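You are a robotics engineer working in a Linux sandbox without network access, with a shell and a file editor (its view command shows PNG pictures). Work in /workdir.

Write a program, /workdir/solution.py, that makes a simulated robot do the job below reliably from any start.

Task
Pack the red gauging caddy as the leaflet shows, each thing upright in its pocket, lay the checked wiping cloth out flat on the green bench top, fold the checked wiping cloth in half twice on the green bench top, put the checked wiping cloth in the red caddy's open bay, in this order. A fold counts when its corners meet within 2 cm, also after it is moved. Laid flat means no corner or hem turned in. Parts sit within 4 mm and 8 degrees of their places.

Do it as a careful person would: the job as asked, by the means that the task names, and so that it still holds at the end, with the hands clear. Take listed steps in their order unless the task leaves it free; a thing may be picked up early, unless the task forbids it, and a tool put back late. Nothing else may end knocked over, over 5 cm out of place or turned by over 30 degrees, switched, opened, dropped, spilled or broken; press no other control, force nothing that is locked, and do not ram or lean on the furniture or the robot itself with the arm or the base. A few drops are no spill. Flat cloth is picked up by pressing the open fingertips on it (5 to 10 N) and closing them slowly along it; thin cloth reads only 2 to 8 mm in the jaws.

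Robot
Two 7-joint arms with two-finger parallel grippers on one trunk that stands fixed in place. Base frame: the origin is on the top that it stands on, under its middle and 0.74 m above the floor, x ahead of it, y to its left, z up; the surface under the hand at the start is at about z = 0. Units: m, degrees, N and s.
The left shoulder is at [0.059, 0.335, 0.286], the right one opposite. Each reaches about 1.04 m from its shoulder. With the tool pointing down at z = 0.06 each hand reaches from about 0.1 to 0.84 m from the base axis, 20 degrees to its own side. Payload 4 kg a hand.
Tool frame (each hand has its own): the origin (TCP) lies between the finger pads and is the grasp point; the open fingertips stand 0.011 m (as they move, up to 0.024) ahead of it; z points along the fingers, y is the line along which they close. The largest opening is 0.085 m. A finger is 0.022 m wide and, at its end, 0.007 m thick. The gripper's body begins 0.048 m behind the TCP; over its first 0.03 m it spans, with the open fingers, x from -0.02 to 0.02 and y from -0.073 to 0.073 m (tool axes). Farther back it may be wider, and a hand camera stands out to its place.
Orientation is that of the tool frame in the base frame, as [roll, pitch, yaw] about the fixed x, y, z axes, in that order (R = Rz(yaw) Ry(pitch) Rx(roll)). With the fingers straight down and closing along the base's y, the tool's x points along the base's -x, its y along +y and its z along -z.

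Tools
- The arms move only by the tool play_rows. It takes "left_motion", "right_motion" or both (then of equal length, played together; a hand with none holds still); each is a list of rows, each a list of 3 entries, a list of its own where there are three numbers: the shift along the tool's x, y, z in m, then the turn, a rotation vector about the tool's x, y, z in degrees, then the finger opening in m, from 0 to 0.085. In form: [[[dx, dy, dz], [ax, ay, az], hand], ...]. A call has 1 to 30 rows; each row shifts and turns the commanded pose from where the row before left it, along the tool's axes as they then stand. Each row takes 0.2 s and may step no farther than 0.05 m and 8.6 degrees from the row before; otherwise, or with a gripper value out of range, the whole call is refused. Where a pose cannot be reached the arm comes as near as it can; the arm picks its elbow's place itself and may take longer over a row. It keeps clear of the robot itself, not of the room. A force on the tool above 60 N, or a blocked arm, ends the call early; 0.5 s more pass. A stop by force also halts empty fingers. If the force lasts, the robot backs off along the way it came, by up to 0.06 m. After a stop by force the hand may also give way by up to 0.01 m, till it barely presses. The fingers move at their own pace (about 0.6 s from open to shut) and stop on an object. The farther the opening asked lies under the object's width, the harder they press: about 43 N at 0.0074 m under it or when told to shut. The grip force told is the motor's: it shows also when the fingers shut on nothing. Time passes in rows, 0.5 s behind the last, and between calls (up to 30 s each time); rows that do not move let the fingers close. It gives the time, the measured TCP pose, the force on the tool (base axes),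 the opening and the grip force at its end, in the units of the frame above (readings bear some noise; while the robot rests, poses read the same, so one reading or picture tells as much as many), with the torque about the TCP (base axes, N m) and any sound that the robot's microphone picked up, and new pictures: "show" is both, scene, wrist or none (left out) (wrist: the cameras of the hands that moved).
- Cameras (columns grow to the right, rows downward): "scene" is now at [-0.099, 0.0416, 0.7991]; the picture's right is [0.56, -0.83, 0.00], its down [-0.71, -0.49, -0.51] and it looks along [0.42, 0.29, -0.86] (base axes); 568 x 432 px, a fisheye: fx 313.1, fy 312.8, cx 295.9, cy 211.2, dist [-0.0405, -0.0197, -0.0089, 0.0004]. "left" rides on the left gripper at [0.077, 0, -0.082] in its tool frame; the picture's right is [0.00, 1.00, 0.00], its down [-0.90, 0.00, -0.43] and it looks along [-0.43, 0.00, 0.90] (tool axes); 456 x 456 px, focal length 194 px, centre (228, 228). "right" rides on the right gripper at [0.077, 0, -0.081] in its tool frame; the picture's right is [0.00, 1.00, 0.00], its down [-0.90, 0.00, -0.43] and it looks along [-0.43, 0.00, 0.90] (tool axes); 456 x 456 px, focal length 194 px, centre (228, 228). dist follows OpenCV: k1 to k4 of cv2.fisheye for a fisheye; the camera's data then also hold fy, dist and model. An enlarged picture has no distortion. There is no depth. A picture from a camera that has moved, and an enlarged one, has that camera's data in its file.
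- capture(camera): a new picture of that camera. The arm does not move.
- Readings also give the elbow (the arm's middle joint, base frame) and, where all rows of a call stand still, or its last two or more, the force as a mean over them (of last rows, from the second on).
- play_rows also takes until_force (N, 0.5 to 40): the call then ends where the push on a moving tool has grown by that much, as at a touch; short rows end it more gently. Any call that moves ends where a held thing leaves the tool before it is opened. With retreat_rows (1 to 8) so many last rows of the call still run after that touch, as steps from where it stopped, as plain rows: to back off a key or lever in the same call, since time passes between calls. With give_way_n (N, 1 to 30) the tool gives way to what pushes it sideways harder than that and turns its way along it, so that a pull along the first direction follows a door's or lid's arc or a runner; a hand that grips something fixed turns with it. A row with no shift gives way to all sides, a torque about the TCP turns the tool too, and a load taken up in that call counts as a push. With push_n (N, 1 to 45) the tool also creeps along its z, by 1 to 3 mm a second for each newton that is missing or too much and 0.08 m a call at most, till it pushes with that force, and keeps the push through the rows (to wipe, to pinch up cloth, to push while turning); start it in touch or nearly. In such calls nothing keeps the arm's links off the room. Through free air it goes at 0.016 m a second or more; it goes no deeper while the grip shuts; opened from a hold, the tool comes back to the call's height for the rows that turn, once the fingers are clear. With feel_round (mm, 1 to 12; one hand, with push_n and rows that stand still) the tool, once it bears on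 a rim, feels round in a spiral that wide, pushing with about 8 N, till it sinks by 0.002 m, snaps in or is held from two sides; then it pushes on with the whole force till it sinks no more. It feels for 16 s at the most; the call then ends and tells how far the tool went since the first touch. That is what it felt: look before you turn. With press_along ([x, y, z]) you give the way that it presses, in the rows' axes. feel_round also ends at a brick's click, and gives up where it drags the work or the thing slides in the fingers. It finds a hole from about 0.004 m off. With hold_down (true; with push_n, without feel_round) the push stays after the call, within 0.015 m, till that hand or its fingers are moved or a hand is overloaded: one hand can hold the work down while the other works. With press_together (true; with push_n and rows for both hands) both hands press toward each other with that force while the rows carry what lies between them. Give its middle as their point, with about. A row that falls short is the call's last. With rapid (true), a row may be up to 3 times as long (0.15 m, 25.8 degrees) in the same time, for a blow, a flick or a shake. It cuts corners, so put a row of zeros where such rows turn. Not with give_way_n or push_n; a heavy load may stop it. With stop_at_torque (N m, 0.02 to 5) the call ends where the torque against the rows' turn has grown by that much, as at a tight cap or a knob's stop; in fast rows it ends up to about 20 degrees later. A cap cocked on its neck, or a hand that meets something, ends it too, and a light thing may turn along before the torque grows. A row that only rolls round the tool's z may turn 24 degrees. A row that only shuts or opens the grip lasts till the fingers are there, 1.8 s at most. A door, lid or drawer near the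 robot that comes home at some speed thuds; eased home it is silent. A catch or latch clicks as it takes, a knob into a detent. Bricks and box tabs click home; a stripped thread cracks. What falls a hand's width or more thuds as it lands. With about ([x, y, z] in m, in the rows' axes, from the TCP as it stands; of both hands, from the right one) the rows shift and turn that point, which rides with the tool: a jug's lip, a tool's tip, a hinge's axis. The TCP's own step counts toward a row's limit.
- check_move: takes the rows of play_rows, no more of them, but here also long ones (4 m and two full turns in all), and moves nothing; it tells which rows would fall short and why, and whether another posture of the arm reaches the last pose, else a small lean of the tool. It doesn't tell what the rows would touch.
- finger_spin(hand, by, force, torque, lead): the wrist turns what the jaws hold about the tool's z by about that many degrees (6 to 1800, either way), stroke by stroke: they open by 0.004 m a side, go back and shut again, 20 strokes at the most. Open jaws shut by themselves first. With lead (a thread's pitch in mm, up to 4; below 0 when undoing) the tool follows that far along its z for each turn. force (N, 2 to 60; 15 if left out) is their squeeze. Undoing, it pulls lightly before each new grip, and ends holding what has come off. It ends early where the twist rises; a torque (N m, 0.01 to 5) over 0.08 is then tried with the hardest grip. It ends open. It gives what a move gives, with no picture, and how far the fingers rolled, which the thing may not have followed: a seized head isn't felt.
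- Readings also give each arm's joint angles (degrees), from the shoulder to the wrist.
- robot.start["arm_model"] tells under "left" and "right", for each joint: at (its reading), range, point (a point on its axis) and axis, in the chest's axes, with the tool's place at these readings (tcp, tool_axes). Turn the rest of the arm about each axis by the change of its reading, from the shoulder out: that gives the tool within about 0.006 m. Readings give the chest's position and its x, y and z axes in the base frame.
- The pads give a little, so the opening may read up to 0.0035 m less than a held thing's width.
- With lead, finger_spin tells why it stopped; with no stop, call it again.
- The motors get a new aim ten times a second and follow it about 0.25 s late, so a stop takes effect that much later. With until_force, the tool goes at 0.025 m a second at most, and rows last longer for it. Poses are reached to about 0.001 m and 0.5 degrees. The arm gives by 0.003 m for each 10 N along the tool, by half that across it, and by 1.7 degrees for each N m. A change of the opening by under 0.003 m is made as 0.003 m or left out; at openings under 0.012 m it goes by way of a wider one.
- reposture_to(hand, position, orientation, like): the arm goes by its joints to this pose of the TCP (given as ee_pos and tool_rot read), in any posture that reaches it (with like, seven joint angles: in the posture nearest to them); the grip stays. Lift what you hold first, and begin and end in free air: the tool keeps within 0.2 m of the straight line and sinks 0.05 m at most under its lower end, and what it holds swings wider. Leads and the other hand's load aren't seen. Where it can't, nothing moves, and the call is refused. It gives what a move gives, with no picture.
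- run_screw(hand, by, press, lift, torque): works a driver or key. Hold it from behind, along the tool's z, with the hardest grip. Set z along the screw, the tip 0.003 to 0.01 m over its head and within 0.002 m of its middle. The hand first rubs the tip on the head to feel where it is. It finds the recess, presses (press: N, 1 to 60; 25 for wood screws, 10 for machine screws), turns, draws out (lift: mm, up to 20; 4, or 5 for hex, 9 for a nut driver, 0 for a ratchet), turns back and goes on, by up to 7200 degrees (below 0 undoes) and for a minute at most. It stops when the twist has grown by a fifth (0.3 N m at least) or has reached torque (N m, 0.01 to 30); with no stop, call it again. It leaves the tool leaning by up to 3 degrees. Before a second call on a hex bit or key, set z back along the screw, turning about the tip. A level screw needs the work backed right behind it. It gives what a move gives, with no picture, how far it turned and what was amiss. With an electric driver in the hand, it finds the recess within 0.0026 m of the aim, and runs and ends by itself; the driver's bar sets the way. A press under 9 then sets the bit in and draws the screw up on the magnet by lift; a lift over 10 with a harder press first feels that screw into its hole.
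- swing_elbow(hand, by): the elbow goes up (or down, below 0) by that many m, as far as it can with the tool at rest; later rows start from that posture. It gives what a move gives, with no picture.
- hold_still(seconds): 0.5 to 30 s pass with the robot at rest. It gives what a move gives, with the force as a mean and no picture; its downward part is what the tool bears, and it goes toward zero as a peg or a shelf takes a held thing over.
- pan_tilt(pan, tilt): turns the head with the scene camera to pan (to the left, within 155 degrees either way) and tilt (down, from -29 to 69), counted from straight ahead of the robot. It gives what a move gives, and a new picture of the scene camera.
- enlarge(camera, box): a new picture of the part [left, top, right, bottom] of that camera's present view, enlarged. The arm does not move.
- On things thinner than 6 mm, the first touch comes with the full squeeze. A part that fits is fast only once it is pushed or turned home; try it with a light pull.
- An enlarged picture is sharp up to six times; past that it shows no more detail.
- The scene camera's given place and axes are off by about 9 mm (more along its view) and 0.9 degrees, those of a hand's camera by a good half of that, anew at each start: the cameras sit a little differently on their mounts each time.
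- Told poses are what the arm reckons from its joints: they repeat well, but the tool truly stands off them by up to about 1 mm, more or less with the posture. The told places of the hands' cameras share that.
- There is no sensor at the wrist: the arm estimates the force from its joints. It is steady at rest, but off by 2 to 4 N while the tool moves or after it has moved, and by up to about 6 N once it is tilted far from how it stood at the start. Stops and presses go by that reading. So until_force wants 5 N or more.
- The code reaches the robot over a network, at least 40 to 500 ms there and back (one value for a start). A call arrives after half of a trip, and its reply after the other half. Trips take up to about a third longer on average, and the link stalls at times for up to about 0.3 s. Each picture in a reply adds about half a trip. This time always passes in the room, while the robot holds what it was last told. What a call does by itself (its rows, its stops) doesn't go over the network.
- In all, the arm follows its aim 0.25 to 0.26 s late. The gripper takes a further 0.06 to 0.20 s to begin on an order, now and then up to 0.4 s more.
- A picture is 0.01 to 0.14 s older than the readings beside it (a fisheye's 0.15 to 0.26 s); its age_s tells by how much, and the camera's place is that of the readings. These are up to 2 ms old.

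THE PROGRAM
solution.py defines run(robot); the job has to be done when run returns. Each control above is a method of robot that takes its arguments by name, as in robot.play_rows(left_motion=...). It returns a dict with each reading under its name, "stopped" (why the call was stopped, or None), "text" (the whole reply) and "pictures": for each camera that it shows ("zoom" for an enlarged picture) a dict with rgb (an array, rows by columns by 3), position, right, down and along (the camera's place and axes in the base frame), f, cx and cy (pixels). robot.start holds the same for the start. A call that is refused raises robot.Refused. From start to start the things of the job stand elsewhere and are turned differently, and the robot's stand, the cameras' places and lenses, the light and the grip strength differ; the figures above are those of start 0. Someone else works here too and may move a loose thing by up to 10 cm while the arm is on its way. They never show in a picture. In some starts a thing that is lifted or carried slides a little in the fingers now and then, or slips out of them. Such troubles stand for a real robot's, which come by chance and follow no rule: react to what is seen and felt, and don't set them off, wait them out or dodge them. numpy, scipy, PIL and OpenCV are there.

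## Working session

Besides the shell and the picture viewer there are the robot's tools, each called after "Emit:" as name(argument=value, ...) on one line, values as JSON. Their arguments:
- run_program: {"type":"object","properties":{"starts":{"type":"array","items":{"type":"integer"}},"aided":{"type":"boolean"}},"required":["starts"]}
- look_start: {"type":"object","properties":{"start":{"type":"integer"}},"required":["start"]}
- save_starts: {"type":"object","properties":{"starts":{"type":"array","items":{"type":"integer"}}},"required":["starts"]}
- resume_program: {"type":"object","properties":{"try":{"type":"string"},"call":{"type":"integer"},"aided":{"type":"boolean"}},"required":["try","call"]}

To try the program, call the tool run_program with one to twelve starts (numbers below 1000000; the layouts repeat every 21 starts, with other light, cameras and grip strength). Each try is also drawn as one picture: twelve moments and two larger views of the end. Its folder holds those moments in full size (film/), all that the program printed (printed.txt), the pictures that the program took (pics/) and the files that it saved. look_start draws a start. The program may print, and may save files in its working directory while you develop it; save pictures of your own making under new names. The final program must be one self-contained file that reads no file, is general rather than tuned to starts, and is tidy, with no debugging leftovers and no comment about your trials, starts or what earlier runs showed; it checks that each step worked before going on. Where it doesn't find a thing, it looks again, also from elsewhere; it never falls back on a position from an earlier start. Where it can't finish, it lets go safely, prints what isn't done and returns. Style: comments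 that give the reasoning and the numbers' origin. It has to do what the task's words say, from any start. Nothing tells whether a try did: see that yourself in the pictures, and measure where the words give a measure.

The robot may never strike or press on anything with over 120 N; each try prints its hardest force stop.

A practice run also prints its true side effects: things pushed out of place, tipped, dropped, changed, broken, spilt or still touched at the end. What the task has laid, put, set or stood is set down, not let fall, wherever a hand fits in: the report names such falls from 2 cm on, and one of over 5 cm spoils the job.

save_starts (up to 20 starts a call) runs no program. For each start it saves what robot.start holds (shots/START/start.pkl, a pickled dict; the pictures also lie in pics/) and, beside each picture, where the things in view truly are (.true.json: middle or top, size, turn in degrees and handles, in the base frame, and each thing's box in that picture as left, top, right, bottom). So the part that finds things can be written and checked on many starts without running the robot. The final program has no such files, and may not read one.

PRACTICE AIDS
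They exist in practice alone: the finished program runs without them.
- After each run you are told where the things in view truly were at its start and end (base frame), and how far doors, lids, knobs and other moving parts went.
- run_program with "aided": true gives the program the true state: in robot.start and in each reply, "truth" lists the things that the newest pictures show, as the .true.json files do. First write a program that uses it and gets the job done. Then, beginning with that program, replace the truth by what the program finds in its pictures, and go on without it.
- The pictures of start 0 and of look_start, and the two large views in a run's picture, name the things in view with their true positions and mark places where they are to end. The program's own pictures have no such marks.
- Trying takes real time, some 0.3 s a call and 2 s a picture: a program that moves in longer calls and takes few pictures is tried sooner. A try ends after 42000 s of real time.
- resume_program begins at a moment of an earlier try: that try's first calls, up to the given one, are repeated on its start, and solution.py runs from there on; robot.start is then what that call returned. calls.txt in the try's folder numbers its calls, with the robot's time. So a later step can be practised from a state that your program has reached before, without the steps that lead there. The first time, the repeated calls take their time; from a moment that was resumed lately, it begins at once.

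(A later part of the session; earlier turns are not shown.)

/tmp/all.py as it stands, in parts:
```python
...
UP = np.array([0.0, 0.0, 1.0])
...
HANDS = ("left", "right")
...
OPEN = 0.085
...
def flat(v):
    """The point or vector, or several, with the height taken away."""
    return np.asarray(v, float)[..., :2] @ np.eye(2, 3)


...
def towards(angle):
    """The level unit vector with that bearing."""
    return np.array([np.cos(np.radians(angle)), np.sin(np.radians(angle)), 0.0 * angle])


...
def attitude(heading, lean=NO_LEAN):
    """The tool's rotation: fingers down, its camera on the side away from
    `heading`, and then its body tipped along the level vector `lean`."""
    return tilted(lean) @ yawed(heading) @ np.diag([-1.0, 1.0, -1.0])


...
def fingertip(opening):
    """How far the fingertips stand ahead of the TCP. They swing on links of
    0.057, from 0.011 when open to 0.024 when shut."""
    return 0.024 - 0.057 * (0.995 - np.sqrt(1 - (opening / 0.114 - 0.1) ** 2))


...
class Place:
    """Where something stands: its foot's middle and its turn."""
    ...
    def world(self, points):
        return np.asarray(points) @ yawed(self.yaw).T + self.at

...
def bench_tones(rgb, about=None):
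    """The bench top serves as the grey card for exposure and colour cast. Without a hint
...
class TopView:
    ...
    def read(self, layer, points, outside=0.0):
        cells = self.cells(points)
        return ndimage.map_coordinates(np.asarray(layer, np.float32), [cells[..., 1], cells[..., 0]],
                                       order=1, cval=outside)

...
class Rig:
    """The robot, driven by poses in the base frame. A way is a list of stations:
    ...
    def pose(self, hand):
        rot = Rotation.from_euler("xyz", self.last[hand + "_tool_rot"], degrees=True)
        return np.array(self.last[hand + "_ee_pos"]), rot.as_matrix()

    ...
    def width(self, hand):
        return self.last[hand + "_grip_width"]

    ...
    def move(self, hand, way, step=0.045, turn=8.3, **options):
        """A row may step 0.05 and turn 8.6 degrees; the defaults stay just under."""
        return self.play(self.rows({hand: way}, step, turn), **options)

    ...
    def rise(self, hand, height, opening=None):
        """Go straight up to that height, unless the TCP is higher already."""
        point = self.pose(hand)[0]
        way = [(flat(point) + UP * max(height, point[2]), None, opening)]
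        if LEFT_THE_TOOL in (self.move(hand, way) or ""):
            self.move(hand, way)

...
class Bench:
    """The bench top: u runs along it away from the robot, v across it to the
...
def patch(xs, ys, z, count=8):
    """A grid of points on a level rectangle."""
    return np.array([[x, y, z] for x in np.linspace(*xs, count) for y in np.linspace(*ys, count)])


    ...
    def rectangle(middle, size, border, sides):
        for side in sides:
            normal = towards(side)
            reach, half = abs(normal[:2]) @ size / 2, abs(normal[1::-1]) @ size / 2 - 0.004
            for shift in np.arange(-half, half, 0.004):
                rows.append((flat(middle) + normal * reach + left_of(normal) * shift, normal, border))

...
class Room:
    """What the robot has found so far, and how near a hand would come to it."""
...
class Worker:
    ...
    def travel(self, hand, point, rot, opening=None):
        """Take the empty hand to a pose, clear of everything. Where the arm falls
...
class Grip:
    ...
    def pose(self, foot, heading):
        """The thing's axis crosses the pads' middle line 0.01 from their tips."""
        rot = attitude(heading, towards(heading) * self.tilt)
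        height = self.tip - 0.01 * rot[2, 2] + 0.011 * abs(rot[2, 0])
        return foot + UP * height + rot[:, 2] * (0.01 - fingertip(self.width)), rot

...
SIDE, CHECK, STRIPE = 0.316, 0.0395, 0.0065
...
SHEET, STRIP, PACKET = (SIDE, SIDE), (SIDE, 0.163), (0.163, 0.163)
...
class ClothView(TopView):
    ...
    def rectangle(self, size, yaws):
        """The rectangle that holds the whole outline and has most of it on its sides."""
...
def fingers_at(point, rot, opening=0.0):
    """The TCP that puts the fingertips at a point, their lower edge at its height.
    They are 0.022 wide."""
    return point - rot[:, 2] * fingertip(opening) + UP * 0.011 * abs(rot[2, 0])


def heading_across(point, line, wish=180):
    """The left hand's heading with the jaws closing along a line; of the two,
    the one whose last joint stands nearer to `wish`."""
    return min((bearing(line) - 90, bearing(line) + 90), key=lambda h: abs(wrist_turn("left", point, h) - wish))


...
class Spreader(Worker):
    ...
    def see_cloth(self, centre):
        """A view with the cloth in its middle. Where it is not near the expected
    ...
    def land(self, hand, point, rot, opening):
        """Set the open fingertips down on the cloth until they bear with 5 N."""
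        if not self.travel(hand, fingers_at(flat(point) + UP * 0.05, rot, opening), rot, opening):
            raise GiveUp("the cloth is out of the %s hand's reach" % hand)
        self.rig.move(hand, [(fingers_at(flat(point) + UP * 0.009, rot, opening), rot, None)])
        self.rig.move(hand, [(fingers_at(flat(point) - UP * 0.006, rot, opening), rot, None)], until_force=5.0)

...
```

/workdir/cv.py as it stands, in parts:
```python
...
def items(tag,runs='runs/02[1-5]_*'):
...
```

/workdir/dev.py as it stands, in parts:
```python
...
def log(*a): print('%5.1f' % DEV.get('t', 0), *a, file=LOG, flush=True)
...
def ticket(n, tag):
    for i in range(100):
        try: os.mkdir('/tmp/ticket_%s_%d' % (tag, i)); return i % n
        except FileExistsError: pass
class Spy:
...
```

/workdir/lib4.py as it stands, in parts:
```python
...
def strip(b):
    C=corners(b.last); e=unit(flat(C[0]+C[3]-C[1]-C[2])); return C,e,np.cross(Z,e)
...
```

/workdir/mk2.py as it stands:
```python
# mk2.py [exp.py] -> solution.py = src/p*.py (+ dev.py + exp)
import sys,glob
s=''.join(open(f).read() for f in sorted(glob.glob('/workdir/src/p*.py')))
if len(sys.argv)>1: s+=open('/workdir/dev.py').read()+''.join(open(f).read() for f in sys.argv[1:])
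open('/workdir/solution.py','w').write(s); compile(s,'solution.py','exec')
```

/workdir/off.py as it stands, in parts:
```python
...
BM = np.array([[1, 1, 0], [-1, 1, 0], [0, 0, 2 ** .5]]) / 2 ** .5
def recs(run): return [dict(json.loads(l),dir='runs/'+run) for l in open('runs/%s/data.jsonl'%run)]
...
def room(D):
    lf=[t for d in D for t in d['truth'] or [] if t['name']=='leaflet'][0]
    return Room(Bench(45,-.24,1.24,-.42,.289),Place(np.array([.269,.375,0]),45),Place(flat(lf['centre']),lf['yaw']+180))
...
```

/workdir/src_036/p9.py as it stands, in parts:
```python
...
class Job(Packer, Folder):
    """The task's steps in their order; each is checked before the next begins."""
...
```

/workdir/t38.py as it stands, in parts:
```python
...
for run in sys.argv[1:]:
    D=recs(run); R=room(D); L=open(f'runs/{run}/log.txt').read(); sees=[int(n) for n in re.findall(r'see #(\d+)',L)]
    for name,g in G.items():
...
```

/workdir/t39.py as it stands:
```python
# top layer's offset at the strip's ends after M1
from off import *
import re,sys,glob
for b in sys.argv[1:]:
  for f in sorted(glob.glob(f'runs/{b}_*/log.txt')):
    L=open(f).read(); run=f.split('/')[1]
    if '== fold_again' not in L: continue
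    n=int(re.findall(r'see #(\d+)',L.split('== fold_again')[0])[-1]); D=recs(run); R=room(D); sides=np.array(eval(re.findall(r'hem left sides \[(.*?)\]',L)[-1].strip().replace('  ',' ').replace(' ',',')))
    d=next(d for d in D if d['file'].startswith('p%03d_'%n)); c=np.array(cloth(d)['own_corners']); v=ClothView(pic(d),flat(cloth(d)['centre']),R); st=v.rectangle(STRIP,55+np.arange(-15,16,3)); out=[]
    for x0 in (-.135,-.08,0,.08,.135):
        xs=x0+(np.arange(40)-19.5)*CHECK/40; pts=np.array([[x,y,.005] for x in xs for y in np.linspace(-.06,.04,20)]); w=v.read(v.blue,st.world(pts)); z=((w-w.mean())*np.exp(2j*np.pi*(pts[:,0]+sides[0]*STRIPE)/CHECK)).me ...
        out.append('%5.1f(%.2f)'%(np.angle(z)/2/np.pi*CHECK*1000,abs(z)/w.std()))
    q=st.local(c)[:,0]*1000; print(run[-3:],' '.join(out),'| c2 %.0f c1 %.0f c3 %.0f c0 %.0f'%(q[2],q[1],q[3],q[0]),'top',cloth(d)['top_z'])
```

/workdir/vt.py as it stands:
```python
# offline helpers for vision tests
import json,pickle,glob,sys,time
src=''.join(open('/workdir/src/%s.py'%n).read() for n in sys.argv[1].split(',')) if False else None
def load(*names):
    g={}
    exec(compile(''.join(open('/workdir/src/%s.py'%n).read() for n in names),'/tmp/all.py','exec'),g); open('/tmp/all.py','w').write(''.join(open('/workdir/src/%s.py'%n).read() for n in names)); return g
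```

View /tmp/a.png

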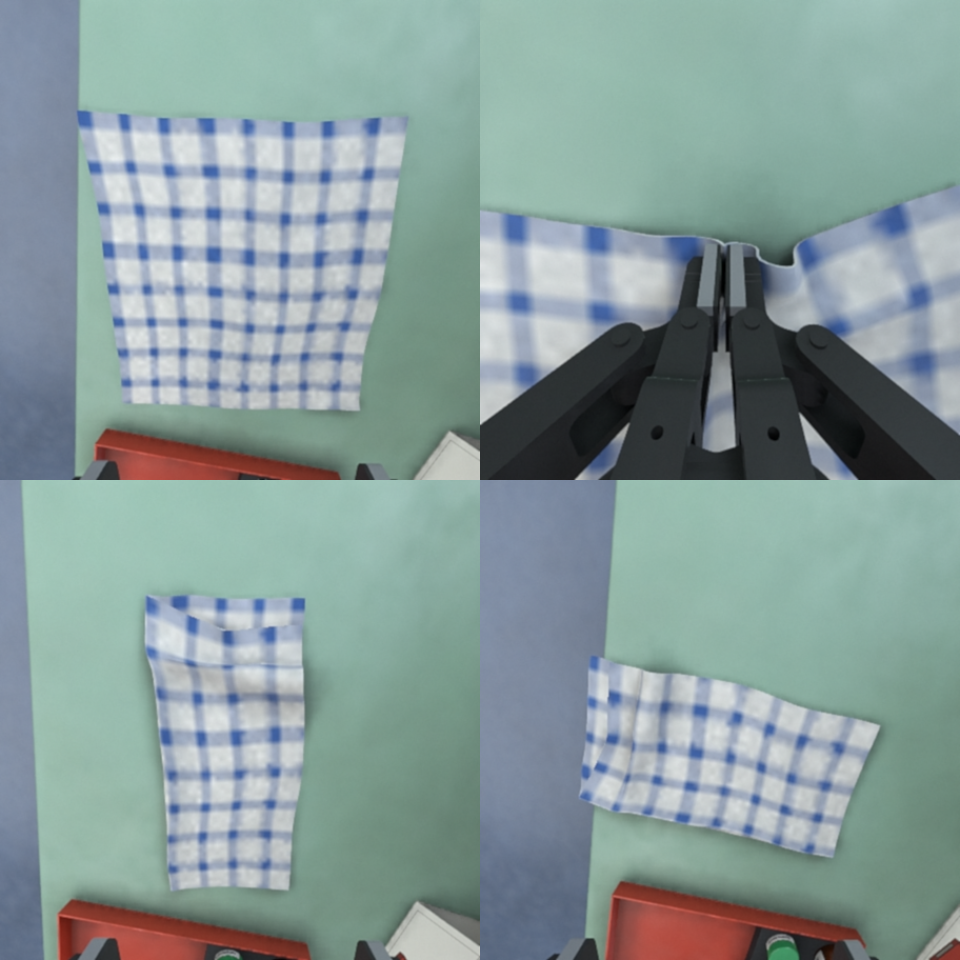

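```bash
cd /workdir; python t39.py 035 036 044 051 2>&1 | cut -c1-150; sed -n 1,140p src/p3.py
```

```text
103   2.4(0.40)   4.5(0.39)   1.6(0.38)   0.8(0.36)  -2.5(0.37) | c2 -153 c1 -150 c3 165 c0 165 top 0.017
104   1.5(0.40)   3.6(0.38)   1.0(0.37)   0.6(0.37)  -2.3(0.37) | c2 -154 c1 -150 c3 163 c0 165 top 0.016
105   1.2(0.40)   3.1(0.39)   0.6(0.37)   0.4(0.36)  -2.6(0.38) | c2 -156 c1 -152 c3 163 c0 162 top 0.016
106   1.5(0.41)   3.7(0.40)   1.7(0.38)   1.4(0.37)  -1.8(0.37) | c2 -156 c1 -149 c3 164 c0 164 top 0.017
107   1.3(0.40)   3.5(0.39)   1.3(0.37)   0.9(0.36)  -2.2(0.38) | c2 -152 c1 -148 c3 164 c0 166 top 0.017
110   1.2(0.41)   3.6(0.39)   1.6(0.37)   1.5(0.37)  -1.7(0.38) | c2 -152 c1 -146 c3 166 c0 170 top 0.017
111   1.3(0.40)   3.4(0.39)   1.1(0.37)   0.4(0.37)  -2.6(0.38) | c2 -158 c1 -150 c3 161 c0 166 top 0.017
112   1.9(0.40)   4.1(0.39)   1.7(0.37)  -0.4(0.37)  -6.2(0.39) | c2 -153 c1 -150 c3 157 c0 165 top 0.018
113   1.4(0.40)   3.6(0.39)   1.3(0.37)   1.1(0.36)  -2.0(0.38) | c2 -154 c1 -149 c3 164 c0 166 top 0.017
114   1.2(0.40)   3.6(0.39)   1.7(0.37)   1.4(0.36)  -1.6(0.37) | c2 -153 c1 -147 c3 166 c0 165 top 0.016
115   1.6(0.40)   3.9(0.39)   1.4(0.36)   1.1(0.36)  -2.0(0.38) | c2 -154 c1 -148 c3 165 c0 168 top 0.017
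116   1.5(0.39)   3.4(0.38)   1.3(0.37)   0.8(0.36)  -2.3(0.37) | c2 -154 c1 -150 c3 164 c0 165 top 0.016
117   1.1(0.41)   3.1(0.38)   0.5(0.38)  -0.7(0.37)  -3.8(0.39) | c2 -158 c1 -151 c3 161 c0 162 top 0.017
118   1.6(0.40)   3.8(0.39)   1.1(0.37)   0.2(0.36)  -2.7(0.37) | c2 -154 c1 -150 c3 164 c0 165 top 0.016
119   1.5(0.40)   3.6(0.38)   1.5(0.37)   1.3(0.38)  -3.4(0.36) | c2 -154 c1 -154 c3 165 c0 160 top 0.016
120   2.0(0.40)   4.1(0.39)   1.5(0.37)   0.2(0.36)  -3.7(0.36) | c2 -151 c1 -148 c3 165 c0 168 top 0.017
121   1.2(0.40)   3.1(0.40)   0.7(0.38)   0.3(0.37)  -2.8(0.38) | c2 -156 c1 -151 c3 162 c0 161 top 0.017
122   1.5(0.40)   3.6(0.38)   1.2(0.37)   0.4(0.36)  -2.6(0.39) | c2 -154 c1 -150 c3 162 c0 162 top 0.017
123   1.6(0.40)   3.7(0.40)   1.3(0.38)   0.4(0.36)  -2.6(0.38) | c2 -155 c1 -119 c3 163 c0 162 top 0.018
124   1.5(0.40)   3.4(0.39)   0.9(0.38)   0.0(0.37)  -3.3(0.38) | c2 -156 c1 -135 c3 164 c0 162 top 0.017
125   1.6(0.40)   3.9(0.38)   1.4(0.37)   0.6(0.36)  -2.5(0.37) | c2 -156 c1 -153 c3 163 c0 161 top 0.017
126   0.6(0.39)   2.3(0.39)   0.3(0.38)   0.0(0.37)  -3.1(0.39) | c2 -159 c1 -122 c3 159 c0 160 top 0.017
127   1.5(0.40)   3.7(0.38)   0.8(0.37)   0.2(0.36)  -2.7(0.38) | c2 -154 c1 -152 c3 162 c0 163 top 0.017
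128   1.9(0.41)   4.2(0.40)   1.9(0.38)   1.2(0.37)  -2.7(0.39) | c2 -153 c1 -150 c3 163 c0 166 top 0.017
130   1.6(0.40)   3.6(0.39)   0.8(0.36)  -0.5(0.36)  -3.2(0.38) | c2 -155 c1 -154 c3 162 c0 161 top 0.017
131   1.4(0.40)   3.5(0.38)   0.9(0.37)   0.4(0.36)  -2.6(0.38) | c2 -154 c1 -149 c3 165 c0 165 top 0.016
132   1.0(0.40)   3.0(0.39)   0.4(0.37)   0.1(0.36)  -2.7(0.38) | c2 -156 c1 -149 c3 163 c0 164 top 0.016
133   1.5(0.40)   3.6(0.39)   0.8(0.37)   0.3(0.36)  -2.8(0.37) | c2 -157 c1 -151 c3 163 c0 165 top 0.017
134   0.8(0.40)   2.6(0.38)   0.1(0.36)  -0.2(0.36)  -3.0(0.39) | c2 -158 c1 -151 c3 162 c0 164 top 0.016
135   2.2(0.40)   4.6(0.39)   2.0(0.38)  -0.4(0.36)  -9.8(0.22) | c2 -154 c1 -151 c3 154 c0 163 top 0.021
136   0.8(0.40)   2.7(0.39)   0.0(0.37)  -1.0(0.37)  -3.5(0.39) | c2 -158 c1 -152 c3 160 c0 162 top 0.017
137   1.1(0.41)   3.3(0.39)   0.4(0.37)  -0.2(0.37)  -3.0(0.38) | c2 -158 c1 -151 c3 161 c0 162 top 0.016
138   1.2(0.40)   3.3(0.38)   0.4(0.37)  -0.7(0.36)  -3.2(0.38) | c2 -157 c1 -151 c3 162 c0 162 top 0.017
139   1.3(0.41)   3.3(0.39)   0.7(0.37)   0.4(0.36)  -2.7(0.37) | c2 -155 c1 -151 c3 164 c0 163 top 0.016
140   1.9(0.41)   4.2(0.39)   2.0(0.38)   1.3(0.37)  -1.8(0.38) | c2 -155 c1 -151 c3 163 c0 163 top 0.016
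141   1.5(0.40)   3.7(0.39)   1.1(0.37)   0.4(0.36)  -2.5(0.38) | c2 -156 c1 -152 c3 162 c0 161 top 0.016
142   1.8(0.40)   3.9(0.39)   1.5(0.38)   0.7(0.37)  -3.3(0.37) | c2 -155 c1 -150 c3 164 c0 164 top 0.017
145   1.2(0.40)   3.0(0.39)   0.4(0.37)  -0.2(0.37)  -3.3(0.38) | c2 -155 c1 -150 c3 162 c0 164 top 0.017
146   2.1(0.40)   4.1(0.39)   1.2(0.37)   0.2(0.37)  -3.0(0.38) | c2 -154 c1 -152 c3 163 c0 161 top 0.017
147   1.8(0.40)   4.1(0.39)   2.0(0.37)  -0.6(0.36)  14.8(0.12) | c2 -155 c1 -151 c3 139 c0 160 top 0.03
148   1.4(0.41)   3.5(0.39)   0.7(0.37)   0.3(0.37)  -3.3(0.38) | c2 -156 c1 -149 c3 163 c0 166 top 0.016
149   1.2(0.40)   3.2(0.39)   0.6(0.37)   0.3(0.36)  -2.6(0.37) | c2 -155 c1 -151 c3 163 c0 165 top 0.017
151   1.9(0.41)   4.3(0.39)   1.8(0.38)  -0.0(0.38)  -7.3(0.37) | c2 -153 c1 -150 c3 157 c0 162 top 0.017


# ---------------------------------------------------------------- what stands where

# The hand's camera and the middle of its free view, in the tool's axes: the palm
# hides what lies more than 36 degrees from the tool's z.
CAMERA_AT, CAMERA_AIM = np.array([0.077, 0.0, -0.082]), unit([-0.25, 0.0, 1.0])
# The head's pole: its foot and its bracket, as seen from the hands' cameras.
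POLE_AXIS = np.array([-0.02, 0.0, 0.0])
POLE_FOOT, POLE_BRACKET = (0.05, 0.05), (0.078, 0.028, 0.135)


def hand_balls(opening):
    """Balls (x, y, z, radius) in the tool's axes that outline the hand."""
    tip, inner = fingertip(opening), opening / 2
    knuckle = 0.03 + 0.365 * opening
    balls = [(0, 0, -0.07, 0.024), (0, 0, -0.105, 0.04), (0.05, 0, -0.11, 0.025), (0.085, 0, -0.092, 0.03)]
    balls += [(0, 0, -back, 0.048) for back in (0.14, 0.18, 0.22, 0.265, 0.31)]
    for side in (-1, 1):
        for back, thick in ((0, 0.008), (0.012, 0.014), (0.024, 0.014), (0.036, 0.016)):
            balls += [(x, side * y, tip - back, 0) for x in (-0.011, 0, 0.011) for y in (inner, inner + thick)]
        for back in (0.05, 0.065, 0.08):
            balls += [(x, side * knuckle, tip - back, 0.012) for x in (-0.004, 0.004)]
            balls += [(x, side * knuckle / 2, tip - back - 0.005, 0.012) for x in (-0.008, 0.008)]
    return np.array(balls)


def crowding(hand, point):
    """How far the straight arm to a point comes within 0.15 of the head's pole."""
    start, line = flat(SHOULDER[hand]), flat(point - SHOULDER[hand])
    nearest = start + line * np.clip((POLE_AXIS - start) @ line / (line @ line), 0, 1)
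    return max(0.0, 0.15 - length(nearest - POLE_AXIS))


def outside(*gaps):
    """The distance to a box-like body, from the gaps to it along its axes."""
    gaps = np.array(gaps)
    return np.linalg.norm(np.maximum(gaps, 0), axis=0) + np.minimum(gaps.max(0), 0)


def cylinder_gap(points, at, radius, top):
    return outside(np.linalg.norm((points - at)[..., :2], axis=-1) - radius, points[..., 2] - at[2] - top)


def box_gap(points, place, half_x, half_y, top):
    x, y, z = np.moveaxis(place.local(points), -1, 0)
    return outside(abs(x) - half_x, abs(y) - half_y, z - top)


@dataclass(eq=False)
class Thing:
    kind: Kind
    place: Place
    packed: bool = False

    def gap(self, points):
        if not self.kind.round:
            return box_gap(points, self.place, *abs(self.kind.body).max(0))
        return np.min([cylinder_gap(points, self.place.at, *tier) for tier in self.kind.tiers], 0)


class Room:
    """What the robot has found so far, and how near a hand would come to it."""

    def __init__(self, bench, caddy, leaflet):
        self.bench, self.caddy, self.leaflet = bench, caddy, leaflet
        self.holder = None
        self.things = []

    def move_caddy(self, caddy):
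        for thing in self.things:
            if thing.packed:
                thing.place = Place(caddy.world(self.caddy.local(thing.place.at)), caddy.yaw)
        self.caddy = caddy

    def leaflet_gap(self, points):
        x, y, z = np.moveaxis(self.leaflet.local(points), -1, 0)
        (front, _), (ridge, top), (back, _) = LEAFLET_SIDE
        normal = unit([top, front - ridge])
        side = np.max([(y - front) * normal[0] + z * normal[1], back - y, z - top], 0)
        return outside(abs(x) - LEAFLET_HALF, side)

    def gaps(self, points, but=None, caddy=True):
        """Each point's distance to the nearest thing other than `but`."""
        origin = Place(np.zeros(3))
        gaps = [points[..., 2], points @ self.bench.v - self.bench.wall, self.leaflet_gap(points),
                cylinder_gap(points, origin.at, *POLE_FOOT), box_gap(points, origin, *POLE_BRACKET),
                cylinder_gap(points, POLE_AXIS, 0.03, 0.8)]
        gaps += [cylinder_gap(points, flat(SHOULDER[hand]), 0.052, 0.35) for hand in HANDS]
        gaps += [thing.gap(points) for thing in self.things if thing is not but]
        if caddy:
            gaps.append(box_gap(points, self.caddy, CADDY_SIZE[0] / 2, CADDY_SIZE[1] / 2, CADDY_SIZE[2]))
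        if self.holder is not None:
            gaps.append(cylinder_gap(points, self.holder, HOLDER_RADIUS, HOLDER_HEIGHT))
        return np.min(gaps, 0)

    def clearance(self, points, rots, balls, low=False, **options):
        """The least gap of these balls, for each of the tool's poses. With `low` the
        fingertips and the load are meant to be down at the bench top."""
        middles = np.asarray(points)[:, None] + balls[:, :3] @ np.swapaxes(rots, 1, 2)
        if low:
            middles[..., 2] = np.maximum(middles[..., 2], 0.012)
        return (self.gaps(middles, **options) - balls[:, 3]).min(1)

    def route(self, hand, start, goal, balls, but=None):
        """A way from one pose to another: up, round the arm's base in an arc, and
        down. The arc is raised, or bent in or out, and the hand is turned early or
        late, by as little as a clearance of 0.02 asks."""
        (point, rot), (end, end_rot) = start, goal
        (heading, lean), (end_heading, end_lean) = heading_and_lean(rot), heading_and_lean(end_rot)
        first, last = flat(point - SHOULDER[hand]), flat(end - SHOULDER[hand])
        turns = wrist_turn(hand, point, heading), wrist_turn(hand, end, end_heading)
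        share = np.linspace(0, 1, 3 + int(max(length(last - first) / 0.03, abs(turns[1] - turns[0]) / 20)))
        angles = bearing(first) + wrap(bearing(last) - bearing(first)) * share
        radii = np.interp(share, (0, 1), (length(first), length(last)))
        slope = np.interp(share, (0, 1), (point[2], end[2]))
        rots = {pace: np.array([attitude(angle + np.interp(part, (0, 1), turns), lean + (end_lean - lean) * part)
                                for angle, part in zip(angles, np.interp(share, pace, (0, 1)))])
                for pace in ((0, 1), (0, 0.6), (0.4, 1))}
        ends = self.clearance([point, end], np.array([rot, end_rot]), balls, but=but)
        wanted, best = min(0.02, ends.min() - 0.002), (-np.inf, None)
        heights = np.arange(min(point[2], end[2], 0.55), 0.56, 0.025)
        options = itertools.product(heights, (0, 0.05, -0.05, 0.1, -0.1), rots)
        for height, bend, pace in sorted(options, key=lambda o: o[0] + abs(o[1]) + 0.02 * (o[2] != (0, 1))):
            points = flat(SHOULDER[hand]) + towards(angles).T * (radii + bend * np.sin(np.pi * share))[:, None]
            points[:, 2] = np.maximum(height, slope)
            gap = self.clearance(points, rots[pace], balls, but=but).min()
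            wrists = np.linalg.norm(points - rots[pace][:, :, 2] * WRIST_TO_TCP - SHOULDER[hand], axis=1)
            gap -= max(0, WRIST_RANGE[0] - 0.01 - wrists.min(), wrists.max() - WRIST_RANGE[1] - 0.015)
            if gap > best[0]:
                best = (gap, list(zip(points, rots[pace])))
            if gap >= wanted:
                break
        return [(at, turned, None) for at, turned in best[1][:-1:2] + [best[1][-1], goal]]


class Worker:
    """The robot in its room: travelling, parking and finding the rigid things."""

    def __init__(self, rig):
```

```bash
cd /workdir; sed -n 140,260p src/p3.py; grep -n "class Bench" -A40 src/p2.py; head -20 runs/051_start147/log.txt | cut -c1-220
```

```text
    def __init__(self, rig):
        self.rig = rig
        self.room = None
        self.thermometer_spot = None  # where it was stood up, if it has fallen

    def travel(self, hand, point, rot, opening=None):
        """Take the empty hand to a pose, clear of everything. Where the arm falls
        short, it starts once more from its parking place, untwisted."""
        rig = self.rig
        opening = rig.asked[hand] if opening is None else opening
        for again in (False, True):
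            for _ in range(2):
                way = self.room.route(hand, rig.pose(hand), (point, rot), hand_balls(opening))
                stop = rig.move(hand, [(at, turned, opening) for at, turned, _ in way])
                if LEFT_THE_TOOL not in (stop or ""):
                    break
            if stop or again or rig.is_at(hand, point, 0.012):
                break
            # On that way the tool may sink by 0.05, and the leaflet is 0.265 high.
            rig.rise(hand, 0.36)
            if rig.pose(hand)[0][2] > 0.32:
                rig.untwist(hand, *self.parking(hand))
        return rig.is_at(hand, point, 0.012)

    def parking(self, hand):
        """Out of the other arm's way and out of the scene camera's view of the things:
        the left hand beyond the bench's edge, the right one high along the wall."""
        angle, radius, height, lean = (15, 0.45, 0.36, 0) if hand == "left" else (0, 0.7, 0.72, 75)
        outward = towards(self.room.bench.yaw + angle)
        return (flat(SHOULDER[hand]) + outward * radius + UP * height,
                attitude(bearing(-outward), -outward * lean))

    def is_parked(self, hand):
        return self.rig.is_at(hand, self.parking(hand)[0], 0.02)

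    def park(self, hand):
        point, rot = self.parking(hand)
        if (self.is_parked(hand) or self.travel(hand, point, rot)) and self.rig.is_twisted(hand):
            self.rig.untwist(hand, point, rot)

    def viewpoint(self, hand, target, distance, turn=180):
        """The pose from which the hand's camera sees a point, that far off."""
        heading, lean = bearing(target - SHOULDER[hand]) + turn, NO_LEAN
        for _ in range(4):
            rot = attitude(heading, lean)
            point = target - rot @ (CAMERA_AT + CAMERA_AIM * distance)
            if in_reach(hand, point, rot):
                break
            lean = lean_to_reach(hand, point) * 1.1
        return point, rot

    def find_furniture(self, wide):
        """The bench, the caddy and the leaflet in a picture of the scene camera."""
        bench = find_bench(wide)
        if bench is None:
            return None
        view = TopView(wide, bench.corners().mean(0), 0.8, 0.0025)
        caddy, leaflet = find_caddy(view), find_leaflet(view, bench)
        return Room(bench, caddy, leaflet) if caddy and leaflet else None

    def get_bearings(self):
        """Clear the view, find the furniture, and calibrate all three cameras."""
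        rig = self.rig
        bench = find_bench(rig.picture("scene", rig.last["pictures"]["scene"]))
        if bench is None:
            bench = find_bench(self.turn_head(20))
        if bench is None:
            raise GiveUp("the green bench top was not found")
        # Nothing else is known yet, so the hands pass well above the leaflet's 0.265.
        self.room = Room(bench, None, None)
        for hand in HANDS:
            rig.rise(hand, 0.34)
            rig.move(hand, [(*self.parking(hand), OPEN)])
        for pan in (20, 45, 0, 70):
            wide = self.turn_head(pan)
            self.room = self.find_furniture(wide)
            if self.room:
                break
        else:
            raise GiveUp("the caddy or the leaflet was not found")
        block_corners = self.room.caddy.world(BLOCK_MIDDLE + patch((-0.13, 0.13), (-0.11, 0.11), 0, 2))
        close = rig.look_closely("scene", wide, block_corners)
        for hand in ("right", "left"):
            self.park(OTHER[hand])
            self.calibrate_hand(hand)
        # Scatter of the scene camera's mount, as the robot's data sheet gives it.
        rig.mount["scene"], _, _ = calibrate([close], self.room.caddy, [0.006, 0.006] + [0.012] * 4, True)
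        wide.correct(rig.mount["scene"])
        better = self.find_furniture(wide)
        if better:
            self.room.bench, self.room.leaflet = better.bench, better.leaflet

    def turn_head(self, pan):
        self.rig.last = self.rig.robot.pan_tilt(pan=pan, tilt=69)
        return self.rig.look("scene")

    def calibrate_hand(self, hand):
        """Two near views from opposite sides fix the camera's offset; a farther
        one parts its shift from its tilt."""
        rig, room = self.rig, self.room
        for extra in (0, 30):
            pictures = []
            for turn, distance in ((255, 0.245), (165, 0.34), (75, 0.245)):
                middle = room.caddy.world(BLOCK_MIDDLE)
                self.travel(hand, *self.viewpoint(hand, middle, distance, turn + extra), OPEN)
                around = room.caddy.world(BLOCK_MIDDLE + patch((-0.11, 0.11), (-0.085, 0.085), 0, 2))
                pictures.append(rig.look_closely(hand, rig.look(hand), around))
            error, caddy, agreeing = calibrate(pictures, room.caddy, [0.004, 0.004, 0.008, 0.008, 0.008, 0.008])
            if agreeing > 0.6:
                # The scene camera saw the leaflet with much the same error as the caddy.
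                room.leaflet = room.leaflet.moved((caddy.at - room.caddy.at)[:2])
                rig.mount[hand], room.caddy = error, caddy
                return
        raise GiveUp("the caddy's pockets were not found")

    def spot(self, view, kind):
        """Where things of this kind seem to be on the bench, and how well each fits."""
        room, in_holder = self.room, kind is THERMOMETER and self.thermometer_spot is None
        for place, share in sightings(view, kind, HOLDER_FLOOR * in_holder):
            free = min(room.leaflet_gap(place.at + UP * 0.02),
                       box_gap(place.at, room.caddy, CADDY_SIZE[0] / 2, CADDY_SIZE[1] / 2, 1.0))
112:class Bench:
113-    """The bench top: u runs along it away from the robot, v across it to the
114-    left, where its edge is free. Both count from the base frame's origin."""
115-    yaw: float
116-    near: float
117-    far: float
118-    wall: float
119-    edge: float
120-    sighted: tuple = ()
121-
122-    def note_edge(self, edge):
123-        """Add a near measurement of the free edge. Glare can spoil one, so the median counts."""
124-        if edge is not None:
125-            self.sighted += (edge,)
126-            self.edge = float(np.median(self.sighted))
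127-
128-    @property
129-    def u(self):
130-        return towards(self.yaw)
131-
132-    @property
133-    def v(self):
134-        return towards(self.yaw + 90)
135-
136-    def at(self, u, v, z=0.0):
137-        return self.u * u + self.v * v + UP * z
138-
139-    def corners(self, inset=0.0):
140-        return np.array([self.at(u, v) for u in (self.near + inset, self.far - inset)
141-                         for v in (self.wall + inset, self.edge - inset)])
142-
143-
144-def find_bench(picture):
145-    """The rectangle round the green that lies about the robot."""
146-    view = TopView(picture, np.array([0.35, 0.3, 0.0]), 1.0, 0.004)
147-    parts = view.blobs(view.opened(view.bench(), 0.03), 0.01)
148-    if not parts:
149-        return None
150-    # Arms and things cut the top into pieces; green farther off is something else.
151-    whole = parts[0]
152-    for part in parts[1:]:
  0.0 VAR 0 roll x 1 aside x 1
 29.5 calibrate [_ _ _] (277.3,387.7,0.0 y42.7) [0.004 0.004 0.008 0.008 0.008 0.008] -> [-5.2,-0.2,13.2,-3.5,-1.4,-0.4 (268.0,374.4,0.0 y45.3) 0.9462]
 51.0 calibrate [_ _ _] (268.0,374.4,0.0 y45.3) [0.004 0.004 0.008 0.008 0.008 0.008] -> [6.5,3.0,0.7,2.8,2.1,-0.5 (269.6,375.5,0.0 y44.5) 0.9989]
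 51.0 calibrate [_] (269.6,375.5,0.0 y44.5) [0.006 0.006 0.012 0.012 0.012 0.012] True -> [0.2,0.3,12.3,1.0,5.6,4.9 (269.6,375.5,0.0 y44.5) 1]
 63.3    untwist left [-32.  22.  44.  74. -15.  90.  15.] > [-60.  19.  -0.  73.   0.  87.   1.] True
 63.3 survey [('p tape', '-0.6,3.3'), (' torch', '-0.8,1.1'), ('bottle', '-0.6,-0.2'), ('bottle', '-1.0,0.9'), ('te tub', '0.2,1.9'), ('weight', '1.1,2.3'), ('te tub', '-1.8,-0.7'), ('ometer', '-1.2,1.3')] missing [] (52
 63.3 plan 0 [] -> [<dip bottle 297.4,127.8,0.0> G(left tip42 sl7 tilt0 180>225 m13.0)]
 72.2 confirm True err before -0.6,-0.2 after 0.1,0.1
 82.0 take <dip bottle 298.1,128.1,0.0> G(left tip42 sl7 tilt0 180>225 m13.0) -> True
 85.0 locate_caddy (269.6,375.5,0.0 y44.5) 0 0.015 -> [(269.4,376.1,0.0 y44.6) 0.4174]
 85.0   held w 45.9 aim 412.0,327.6,71.8
 90.5    #54 left  411.9,327.9,71.4 w 45.9 F [0.3 0.3 0.1] stopped in row 3 (left hand): the force on the tool changed by as much
 90.5 put_in G(left tip42 sl7 tilt0 180>225 m13.0) 0 -> True
 94.0 is_seated left 0 -> True
 94.0 plan 1 [] -> [<dip bottle 242.6,80.3,0.0> G(left tip42 sl7 tilt0 180>225 m15.0)]
 99.2 confirm True err before -0.4,1.3 after -0.2,0.8
109.1 take <dip bottle 242.8,79.8,0.0> G(left tip42 sl7 tilt0 180>225 m15.0) -> True
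112.1 locate_caddy (269.6,375.5,0.0 y44.5) 1 0.015 -> [(270.1,375.8,0.0 y44.6) 0.6298]
112.1   held w 45.9 aim 367.8,284.2,71.8
117.5    #72 left  367.8,284.7,72.6 w 45.9 F [-0.1 -0.4  0.3] stopped in row 3 (left hand): the force on the tool changed by as much
```

```bash
cd /workdir; cat > mkres.py <<'E'
# mkres.py RUN -> res.py : state of a try, for resuming in the cloth phase
from off import *
import re,sys
run=sys.argv[1]; L=open(f'runs/{run}/log.txt').read(); D=recs(run)
mount={c:[d['mount'] for d in D if d['camera']==c][-1] for c in ('left','right','scene')}
card={c:bench_tones(cv2.imread(f'runs/{run}/pics/000_{c}.png')[:,:,::-1]).tolist() for c in mount}
edge,byaw=map(float,re.findall(r'edge ([\d.]+) byaw ([\d.]+)',L)[-1]); R=room(D)
open('res.py','w').write(f'''
def resumed(robot):
    rig = DEV['rig'] = Rig.__new__(Rig); rig.robot = Spy(robot); rig.last = robot.start; rig.metered = {{'left', 'scene'}}
    rig.asked = {{h: min(OPEN, round(rig.width(h), 3)) if rig.width(h) > .006 else 0.0 for h in HANDS}}
    rig.mount = {{c: np.array(m) for c, m in {mount}.items()}}; rig.card = {{c: np.array(m) for c, m in {card}.items()}}
    rig.untwist = lambda *a: None
    w = DEV['worker'] = Job(rig); DEV['tag'] = 'fold_again'
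    w.room = Room(Bench({byaw}, -.24, 1.24, -.42, {edge/1000}, ({edge/1000},) * 5), Place(np.array([.269, .375, 0]), 45), Place(np.array({R.leaflet.at.tolist()}), {R.leaflet.yaw}))
    return rig, w
at = lambda u, v, z=0: np.array([u, v, z]) @ BM
SH = []
def snap(view, tag):
    im = cv2.resize(np.ascontiguousarray(view.rgb[100:-100, 100:-100, ::-1]).astype(np.uint8), (330, 330)); cv2.putText(im, str(tag), (3, 14), 0, .5, (0, 0, 255), 1); SH.append(im)
    cv2.imwrite('strip.png', np.hstack((SH + [SH[0] * 0] * 4)[:4]))
''')
E
python mkres.py 051_start147; cat > e25.py <<'E'
def phase(view, strip):
    out = []
    for x in (-.135, 0, .08, .135):
        p = patch((x - CHECK * .4875, x + CHECK * .4875), (-.06, .04), .005, 40); b = view.read(view.blue, strip.world(p))
        z = np.mean((b - b.mean()) * np.exp(2j * np.pi * p[:, 0] / CHECK)) / b.std(); out.append('%.1f(%.2f)' % (np.angle(z) / 2 / np.pi * CHECK * 1000, abs(z)))
    log('phase', *out)
def look(w, tag):
    view = w.see_cloth(at(.778, .065)); strip = view.rectangle(STRIP, 55 + np.arange(-15, 16, 3)); phase(view, strip); snap(view, tag); return strip
def stroke(w, strip, y, z, opening, x0=.03):
    rot = attitude(heading_across(strip.at, towards(strip.yaw + 90)))
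    a, b = (fingers_at(strip.world([x, y, z]), rot, opening) for x in (x0, .19))
    w.travel('left', a + UP * .04, rot, opening); w.rig.move('left', [(a, rot, None)]); w.rig.move('left', [(b, rot, None), (b + UP * .04, rot, None)], step=.015)
def run(robot):
    rig, w = resumed(robot); v = ticket(100, 'e25'); log('VAR', v); strip = look(w, 'before')
    stroke(w, strip, -.01, .008, .06); strip = look(w, 'z8')
    stroke(w, strip, -.01, .005, .06); strip = look(w, 'z5')
E
python mk2.py devc.py res.py e25.py; cat > ss.py <<'E'
import sys,glob,cv2,numpy as np
ims=[]
for n in sys.argv[1:]:
    d=glob.glob('runs/%s_start*'%n)[0]; ims.append(cv2.imread(d+'/strip.png')); print(n, ''.join(l[:150].rstrip()+'\n' for l in open(d+'/log.txt') if not any(k in l for k in ('joints','free',' grip ','see #','  rect','stopped in row'))))
cv2.imwrite('/tmp/a.png',cv2.resize(np.vstack(ims),None,fx=.85,fy=.85))
E
```

```text
(no output)
```

Emit:
resume_program(try="051_start147", call=299, aided=true)

```text
start 147: the program ran to its end; ended at 535 s after 21 calls; force stops 0; side effects: none; picture: runs/053_start147/film.png
truly, at the start (base frame, m): dip bottle middle [0.298, 0.128, 0.048], turned -137.0 degrees; dip bottle middle [0.243, 0.079, 0.048], turned -117.0 degrees; dip tape middle [0.052, 0.214, 0.032], turned -108.0 degrees; water paste tub middle [0.218, -0.088, 0.026], turned 87.0 degrees; fuel paste tub middle [0.141, 0.153, 0.029], turned -145.0 degrees; dip weight middle [0.173, 0.233, 0.044], turned -79.0 degrees; safety torch middle [0.194, 0.035, 0.048], turned 150.0 degrees; cased thermometer middle [0.117, -0.018, 0.072], turned -135.0 degrees; checked wiping cloth middle [0.543, 0.629, 0.004], its own corners [[0.499, 0.669, 0.002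], [0.331, 0.567, 0.014], [0.634, 0.62, 0.002], [0.751, 0.679, 0.001]], 69% lying open; green bench top top [0.403, 0.304, 0.0], turned -135.0 degrees; red caddy's open bay top [0.218, 0.425, 0.004], turned -135.0 degrees; leaflet middle [0.519, 0.106, 0.133], turned -142.0 degrees; gauging caddy middle [0.269, 0.375, 0.019], turned -135.0 degrees
truly, at the end (base frame, m): dip bottle middle [0.412, 0.328, 0.056], turned -93.0 degrees; dip bottle middle [0.367, 0.284, 0.056], turned -72.0 degrees; dip tape middle [0.309, 0.232, 0.04], turned -135.0 degrees; water paste tub middle [0.361, 0.382, 0.034], turned 168.0 degrees; fuel paste tub middle [0.325, 0.345, 0.037], turned -25.0 degrees; dip weight middle [0.288, 0.316, 0.052], turned -19.0 degrees; safety torch middle [0.261, 0.284, 0.056], turned -120.0 degrees; cased thermometer middle [0.316, 0.283, 0.076], turned -58.0 degrees; checked wiping cloth middle [0.586, 0.717, 0.003], its own corners [[0.734, 0.805, 0.001], [0.556, 0.548, 0.001], [0.572, 0.546, 0.011], [0.725, 0.791, 0.003]], 52% lying open; red caddy's open bay top [0.218, 0.425, 0.004], turned -135.0 degrees
```

```bash
cd /workdir; python ss.py 053
```

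```text
053   0.0 VAR 0
504.3   CL seen PAIRS 2-1 -4,-7 3-0 -21,1 len 303 949,28,1 644,-35,1 642,-42,10 928,25,4 open 0.51 top 0.03
504.3 phase -4.7(0.40) -4.5(0.37) -6.9(0.36) 8.5(0.14)
519.9   CL seen PAIRS 2-1 7,-15 3-0 -20,0 len 297 1056,43,1 751,-18,1 761,-31,11 1036,39,4 open 0.52 top 0.023
519.9 phase -3.1(0.38) -2.8(0.37) -4.9(0.37) 5.4(0.05)
527.5    SHORT left -38.7,-62.3,-40.3 [-36.7, 85.0, 50.5, 2.1, -50.1, 93.5, -20.1]
534.1   CL seen PAIRS 2-1 7,-14 3-0 -17,-0 len 301 1088,50,1 781,-6,1 791,-18,11 1072,47,3 open 0.52 top 0.02
534.1 phase -3.5(0.38) -2.9(0.36) -3.7(0.36) 16.8(0.11)
```

View /tmp/a.png

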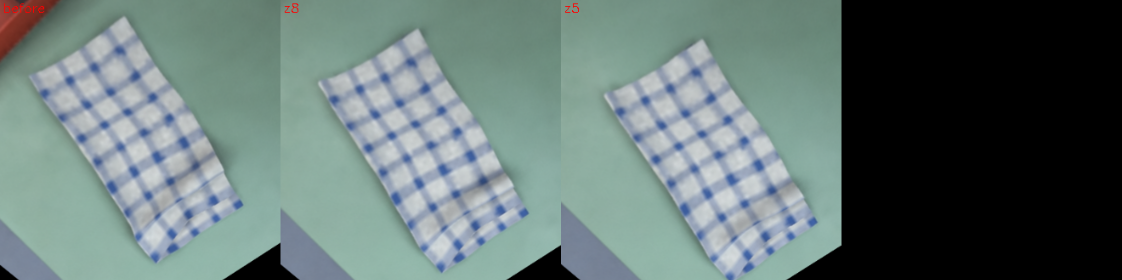

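```bash
cd /workdir; cat > e25.py <<'E'
def phase(view, strip):
    out = []
    for x in (-.135, 0, .08, .135):
        p = patch((x - CHECK * .4875, x + CHECK * .4875), (-.06, .04), .005, 40); b = view.read(view.blue, strip.world(p))
        z = np.mean((b - b.mean()) * np.exp(2j * np.pi * p[:, 0] / CHECK)) / b.std(); out.append('%.1f(%.2f)' % (np.angle(z) / 2 / np.pi * CHECK * 1000, abs(z)))
    log('phase', *out)
def look(w, tag):
    view = w.see_cloth(at(.778, .065)); strip = view.rectangle(STRIP, 55 + np.arange(-15, 16, 3)); phase(view, strip)
    g = np.dstack(np.meshgrid(np.linspace(-.02, .2, 330), np.linspace(.11, -.11, 330), [.005]))[..., :3].reshape(330, 330, 3) if 0 else np.stack([*np.meshgrid(np.linspace(-.02, .2, 330), np.linspace(.11, -.11, 330)), np.full((330, 330), .005)], -1)
    im = np.ascontiguousarray(np.dstack([view.read(view.rgb[..., k], strip.world(g)) for k in (2, 1, 0)]).astype(np.uint8)); cv2.putText(im, str(tag), (3, 14), 0, .5, (0, 0, 255), 1)
    for x in range(0, 200, 20): cv2.line(im, (30 + x * 3 // 2, 320), (30 + x * 3 // 2, 330 if x % 100 else 305), (0, 0, 255))
    SH.append(im); cv2.imwrite('strip.png', np.hstack((SH + [SH[0] * 0] * 4)[:4])); return strip
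def wipe(self, point, outward, first, last, lean):
    rig = self.rig; rot = attitude(heading_across(point, outward), -outward * lean)
    self.land("left", point + outward * first / 2, rot, first)
    level = rig.pose("left")[0][2] - fingertip(first)
    way = [(flat(point) + outward * width / 2 + UP * (level + fingertip(width)), rot, width) for width in np.linspace(first, last, 6)[1:]]
    rig.move("left", way + way[-1:], push_n=5); rig.rise("left", way[-1][0][2] + 0.04)
def run(robot):
    rig, w = resumed(robot); v = ticket(100, 'e25'); log('VAR', v); strip = look(w, 'before')
    for y in (-.05, .05, 0):
        wipe(w, strip.world([.07, y, 0]), towards(strip.yaw), .04, .085, 0); strip = look(w, 'y%.2f' % y)
E
python mk2.py devc.py res.py e25.py
```

```text
(no output)
```

Emit:
resume_program(try="051_start147", call=299, aided=true)

```text
start 147: the program ran to its end; ended at 554 s after 30 calls; force stops 0; side effects: none; picture: runs/054_start147/film.png
truly, at the start (base frame, m): dip bottle middle [0.298, 0.128, 0.048], turned -137.0 degrees; dip bottle middle [0.243, 0.079, 0.048], turned -117.0 degrees; dip tape middle [0.052, 0.214, 0.032], turned -108.0 degrees; water paste tub middle [0.218, -0.088, 0.026], turned 87.0 degrees; fuel paste tub middle [0.141, 0.153, 0.029], turned -145.0 degrees; dip weight middle [0.173, 0.233, 0.044], turned -79.0 degrees; safety torch middle [0.194, 0.035, 0.048], turned 150.0 degrees; cased thermometer middle [0.117, -0.018, 0.072], turned -135.0 degrees; checked wiping cloth middle [0.543, 0.629, 0.004], its own corners [[0.499, 0.669, 0.002], [0.331, 0.567, 0.014], [0.634, 0.62, 0.002], [0.751, 0.679, 0.001]], 69% lying open; green bench top top [0.403, 0.304, 0.0], turned -135.0 degrees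; red caddy's open bay top [0.218, 0.425, 0.004], turned -135.0 degrees; leaflet middle [0.519, 0.106, 0.133], turned -142.0 degrees; gauging caddy middle [0.269, 0.375, 0.019], turned -135.0 degrees
truly, at the end (base frame, m): dip bottle middle [0.412, 0.328, 0.056], turned -93.0 degrees; dip bottle middle [0.367, 0.284, 0.056], turned -72.0 degrees; dip tape middle [0.309, 0.232, 0.04], turned -135.0 degrees; water paste tub middle [0.361, 0.382, 0.034], turned 168.0 degrees; fuel paste tub middle [0.325, 0.345, 0.037], turned -25.0 degrees; dip weight middle [0.288, 0.316, 0.052], turned -19.0 degrees; safety torch middle [0.261, 0.284, 0.056], turned -120.0 degrees; cased thermometer middle [0.316, 0.283, 0.076], turned -58.0 degrees; checked wiping cloth middle [0.54, 0.647, 0.002], its own corners [[0.69, 0.748, 0.001], [0.519, 0.478, 0.001], [0.522, 0.471, 0.01], [0.69, 0.741, 0.003]], 53% lying open; red caddy's open bay top [0.218, 0.425, 0.004], turned -135.0 degrees
```

```bash
cd /workdir; python ss.py 054
```

```text
054   0.0 VAR 1
504.3   CL seen PAIRS 2-1 -4,-7 3-0 -21,1 len 303 949,28,1 644,-35,1 642,-42,10 928,25,4 open 0.51 top 0.03
504.3 phase -4.7(0.40) -4.5(0.37) -6.9(0.36) 8.5(0.14)
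519.4   CL seen PAIRS 2-1 -3,-6 3-0 -7,0 len 319 980,37,1 670,-43,1 668,-50,10 973,35,4 open 0.53 top 0.017
519.4 phase -6.2(0.39) -6.9(0.38) -8.2(0.39) -12.0(0.37)
535.5   CL seen PAIRS 2-1 -4,-6 3-0 -8,-3 len 319 995,36,1 682,-31,1 679,-38,10 988,32,4 open 0.53 top 0.017
535.5 phase -6.9(0.39) -7.3(0.37) -7.7(0.39) -10.0(0.40)
553.5   CL seen PAIRS 2-1 -4,-6 3-0 -6,-4 len 319 1017,41,1 705,-29,1 702,-36,10 1012,36,3 open 0.53 top 0.017
553.5 phase -6.1(0.39) -6.0(0.38) -6.2(0.38) -8.4(0.39)
```

View /tmp/a.png

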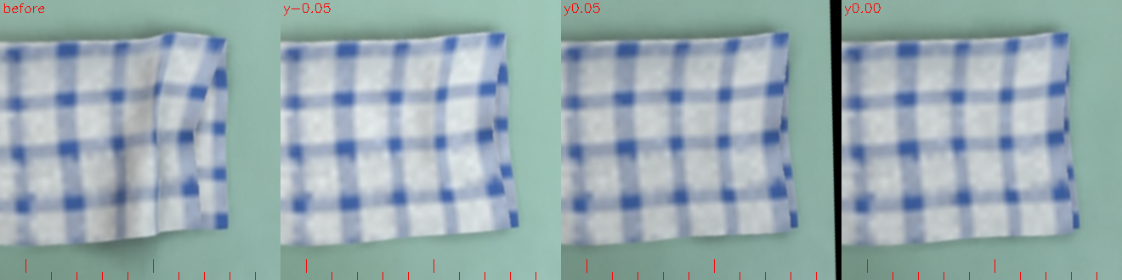

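```bash
cd /workdir; for b in 034 035 036 044 051; do for f in runs/${b}_*/log.txt; do grep "overhang" $f | awk '{printf "%s ", $(NF>0?5:5)}'; printf "| "; done; echo; done; grep -n "def patch" -A8 src/p2.py; grep -n "smooth(" src/*.py
```

```text
| | 
2.5 3.9 | 2.7 4.5 | 2.7 4.4 | 3.0 4.4 | 2.7 3.9 | | | 2.6 3.8 | 2.4 4.0 | 2.3 3.9 | 2.8 4.4 | 2.9 4.0 | 
2.5 4.0 | 2.4 3.8 | 2.4 4.0 | 2.4 4.0 | 2.3 4.0 | 2.4 4.0 | 2.9 3.8 | 2.6 3.8 | 2.7 4.3 | 2.4 4.1 | 2.9 4.5 | 2.3 4.2 | 
2.5 3.6 | 2.3 4.2 | 2.9 4.4 | 2.9 4.0 | 2.5 3.1 | 2.5 4.0 | 2.9 4.4 | 2.5 4.0 | 2.4 4.0 | 2.3 4.2 | 2.7 4.6 | 2.3 4.3 | 
2.8 4.5 | 2.8 4.3 | 2.3 4.0 | | 2.4 4.0 | 2.9 4.4 | 1.5 | 2.5 3.9 | 2.9 4.3 | 2.6 3.8 | 
162:def patch(xs, ys, z, count=8):
163-    """A grid of points on a level rectangle."""
164-    return np.array([[x, y, z] for x in np.linspace(*xs, count) for y in np.linspace(*ys, count)])
165-
166-
167-def find_caddy(view):
168-    """The caddy from its red bay and the dark block of pockets beside it."""
169-    red = view.coloured(-32, 20, 0.35)
170-    dark = view.seen & ~red & ~view.bench() & (view.light < -0.35)
src/p5.py:81:    def smooth(self, point, outward, opening, lean=0.0):
src/p5.py:125:        self.smooth(goal + home_short * 0.04, -home_short, 0.07)
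src/p5.py:144:            self.smooth(point - outward * (max(lack, 0.02) + 0.02), outward, OPEN, lean=2.5)
```

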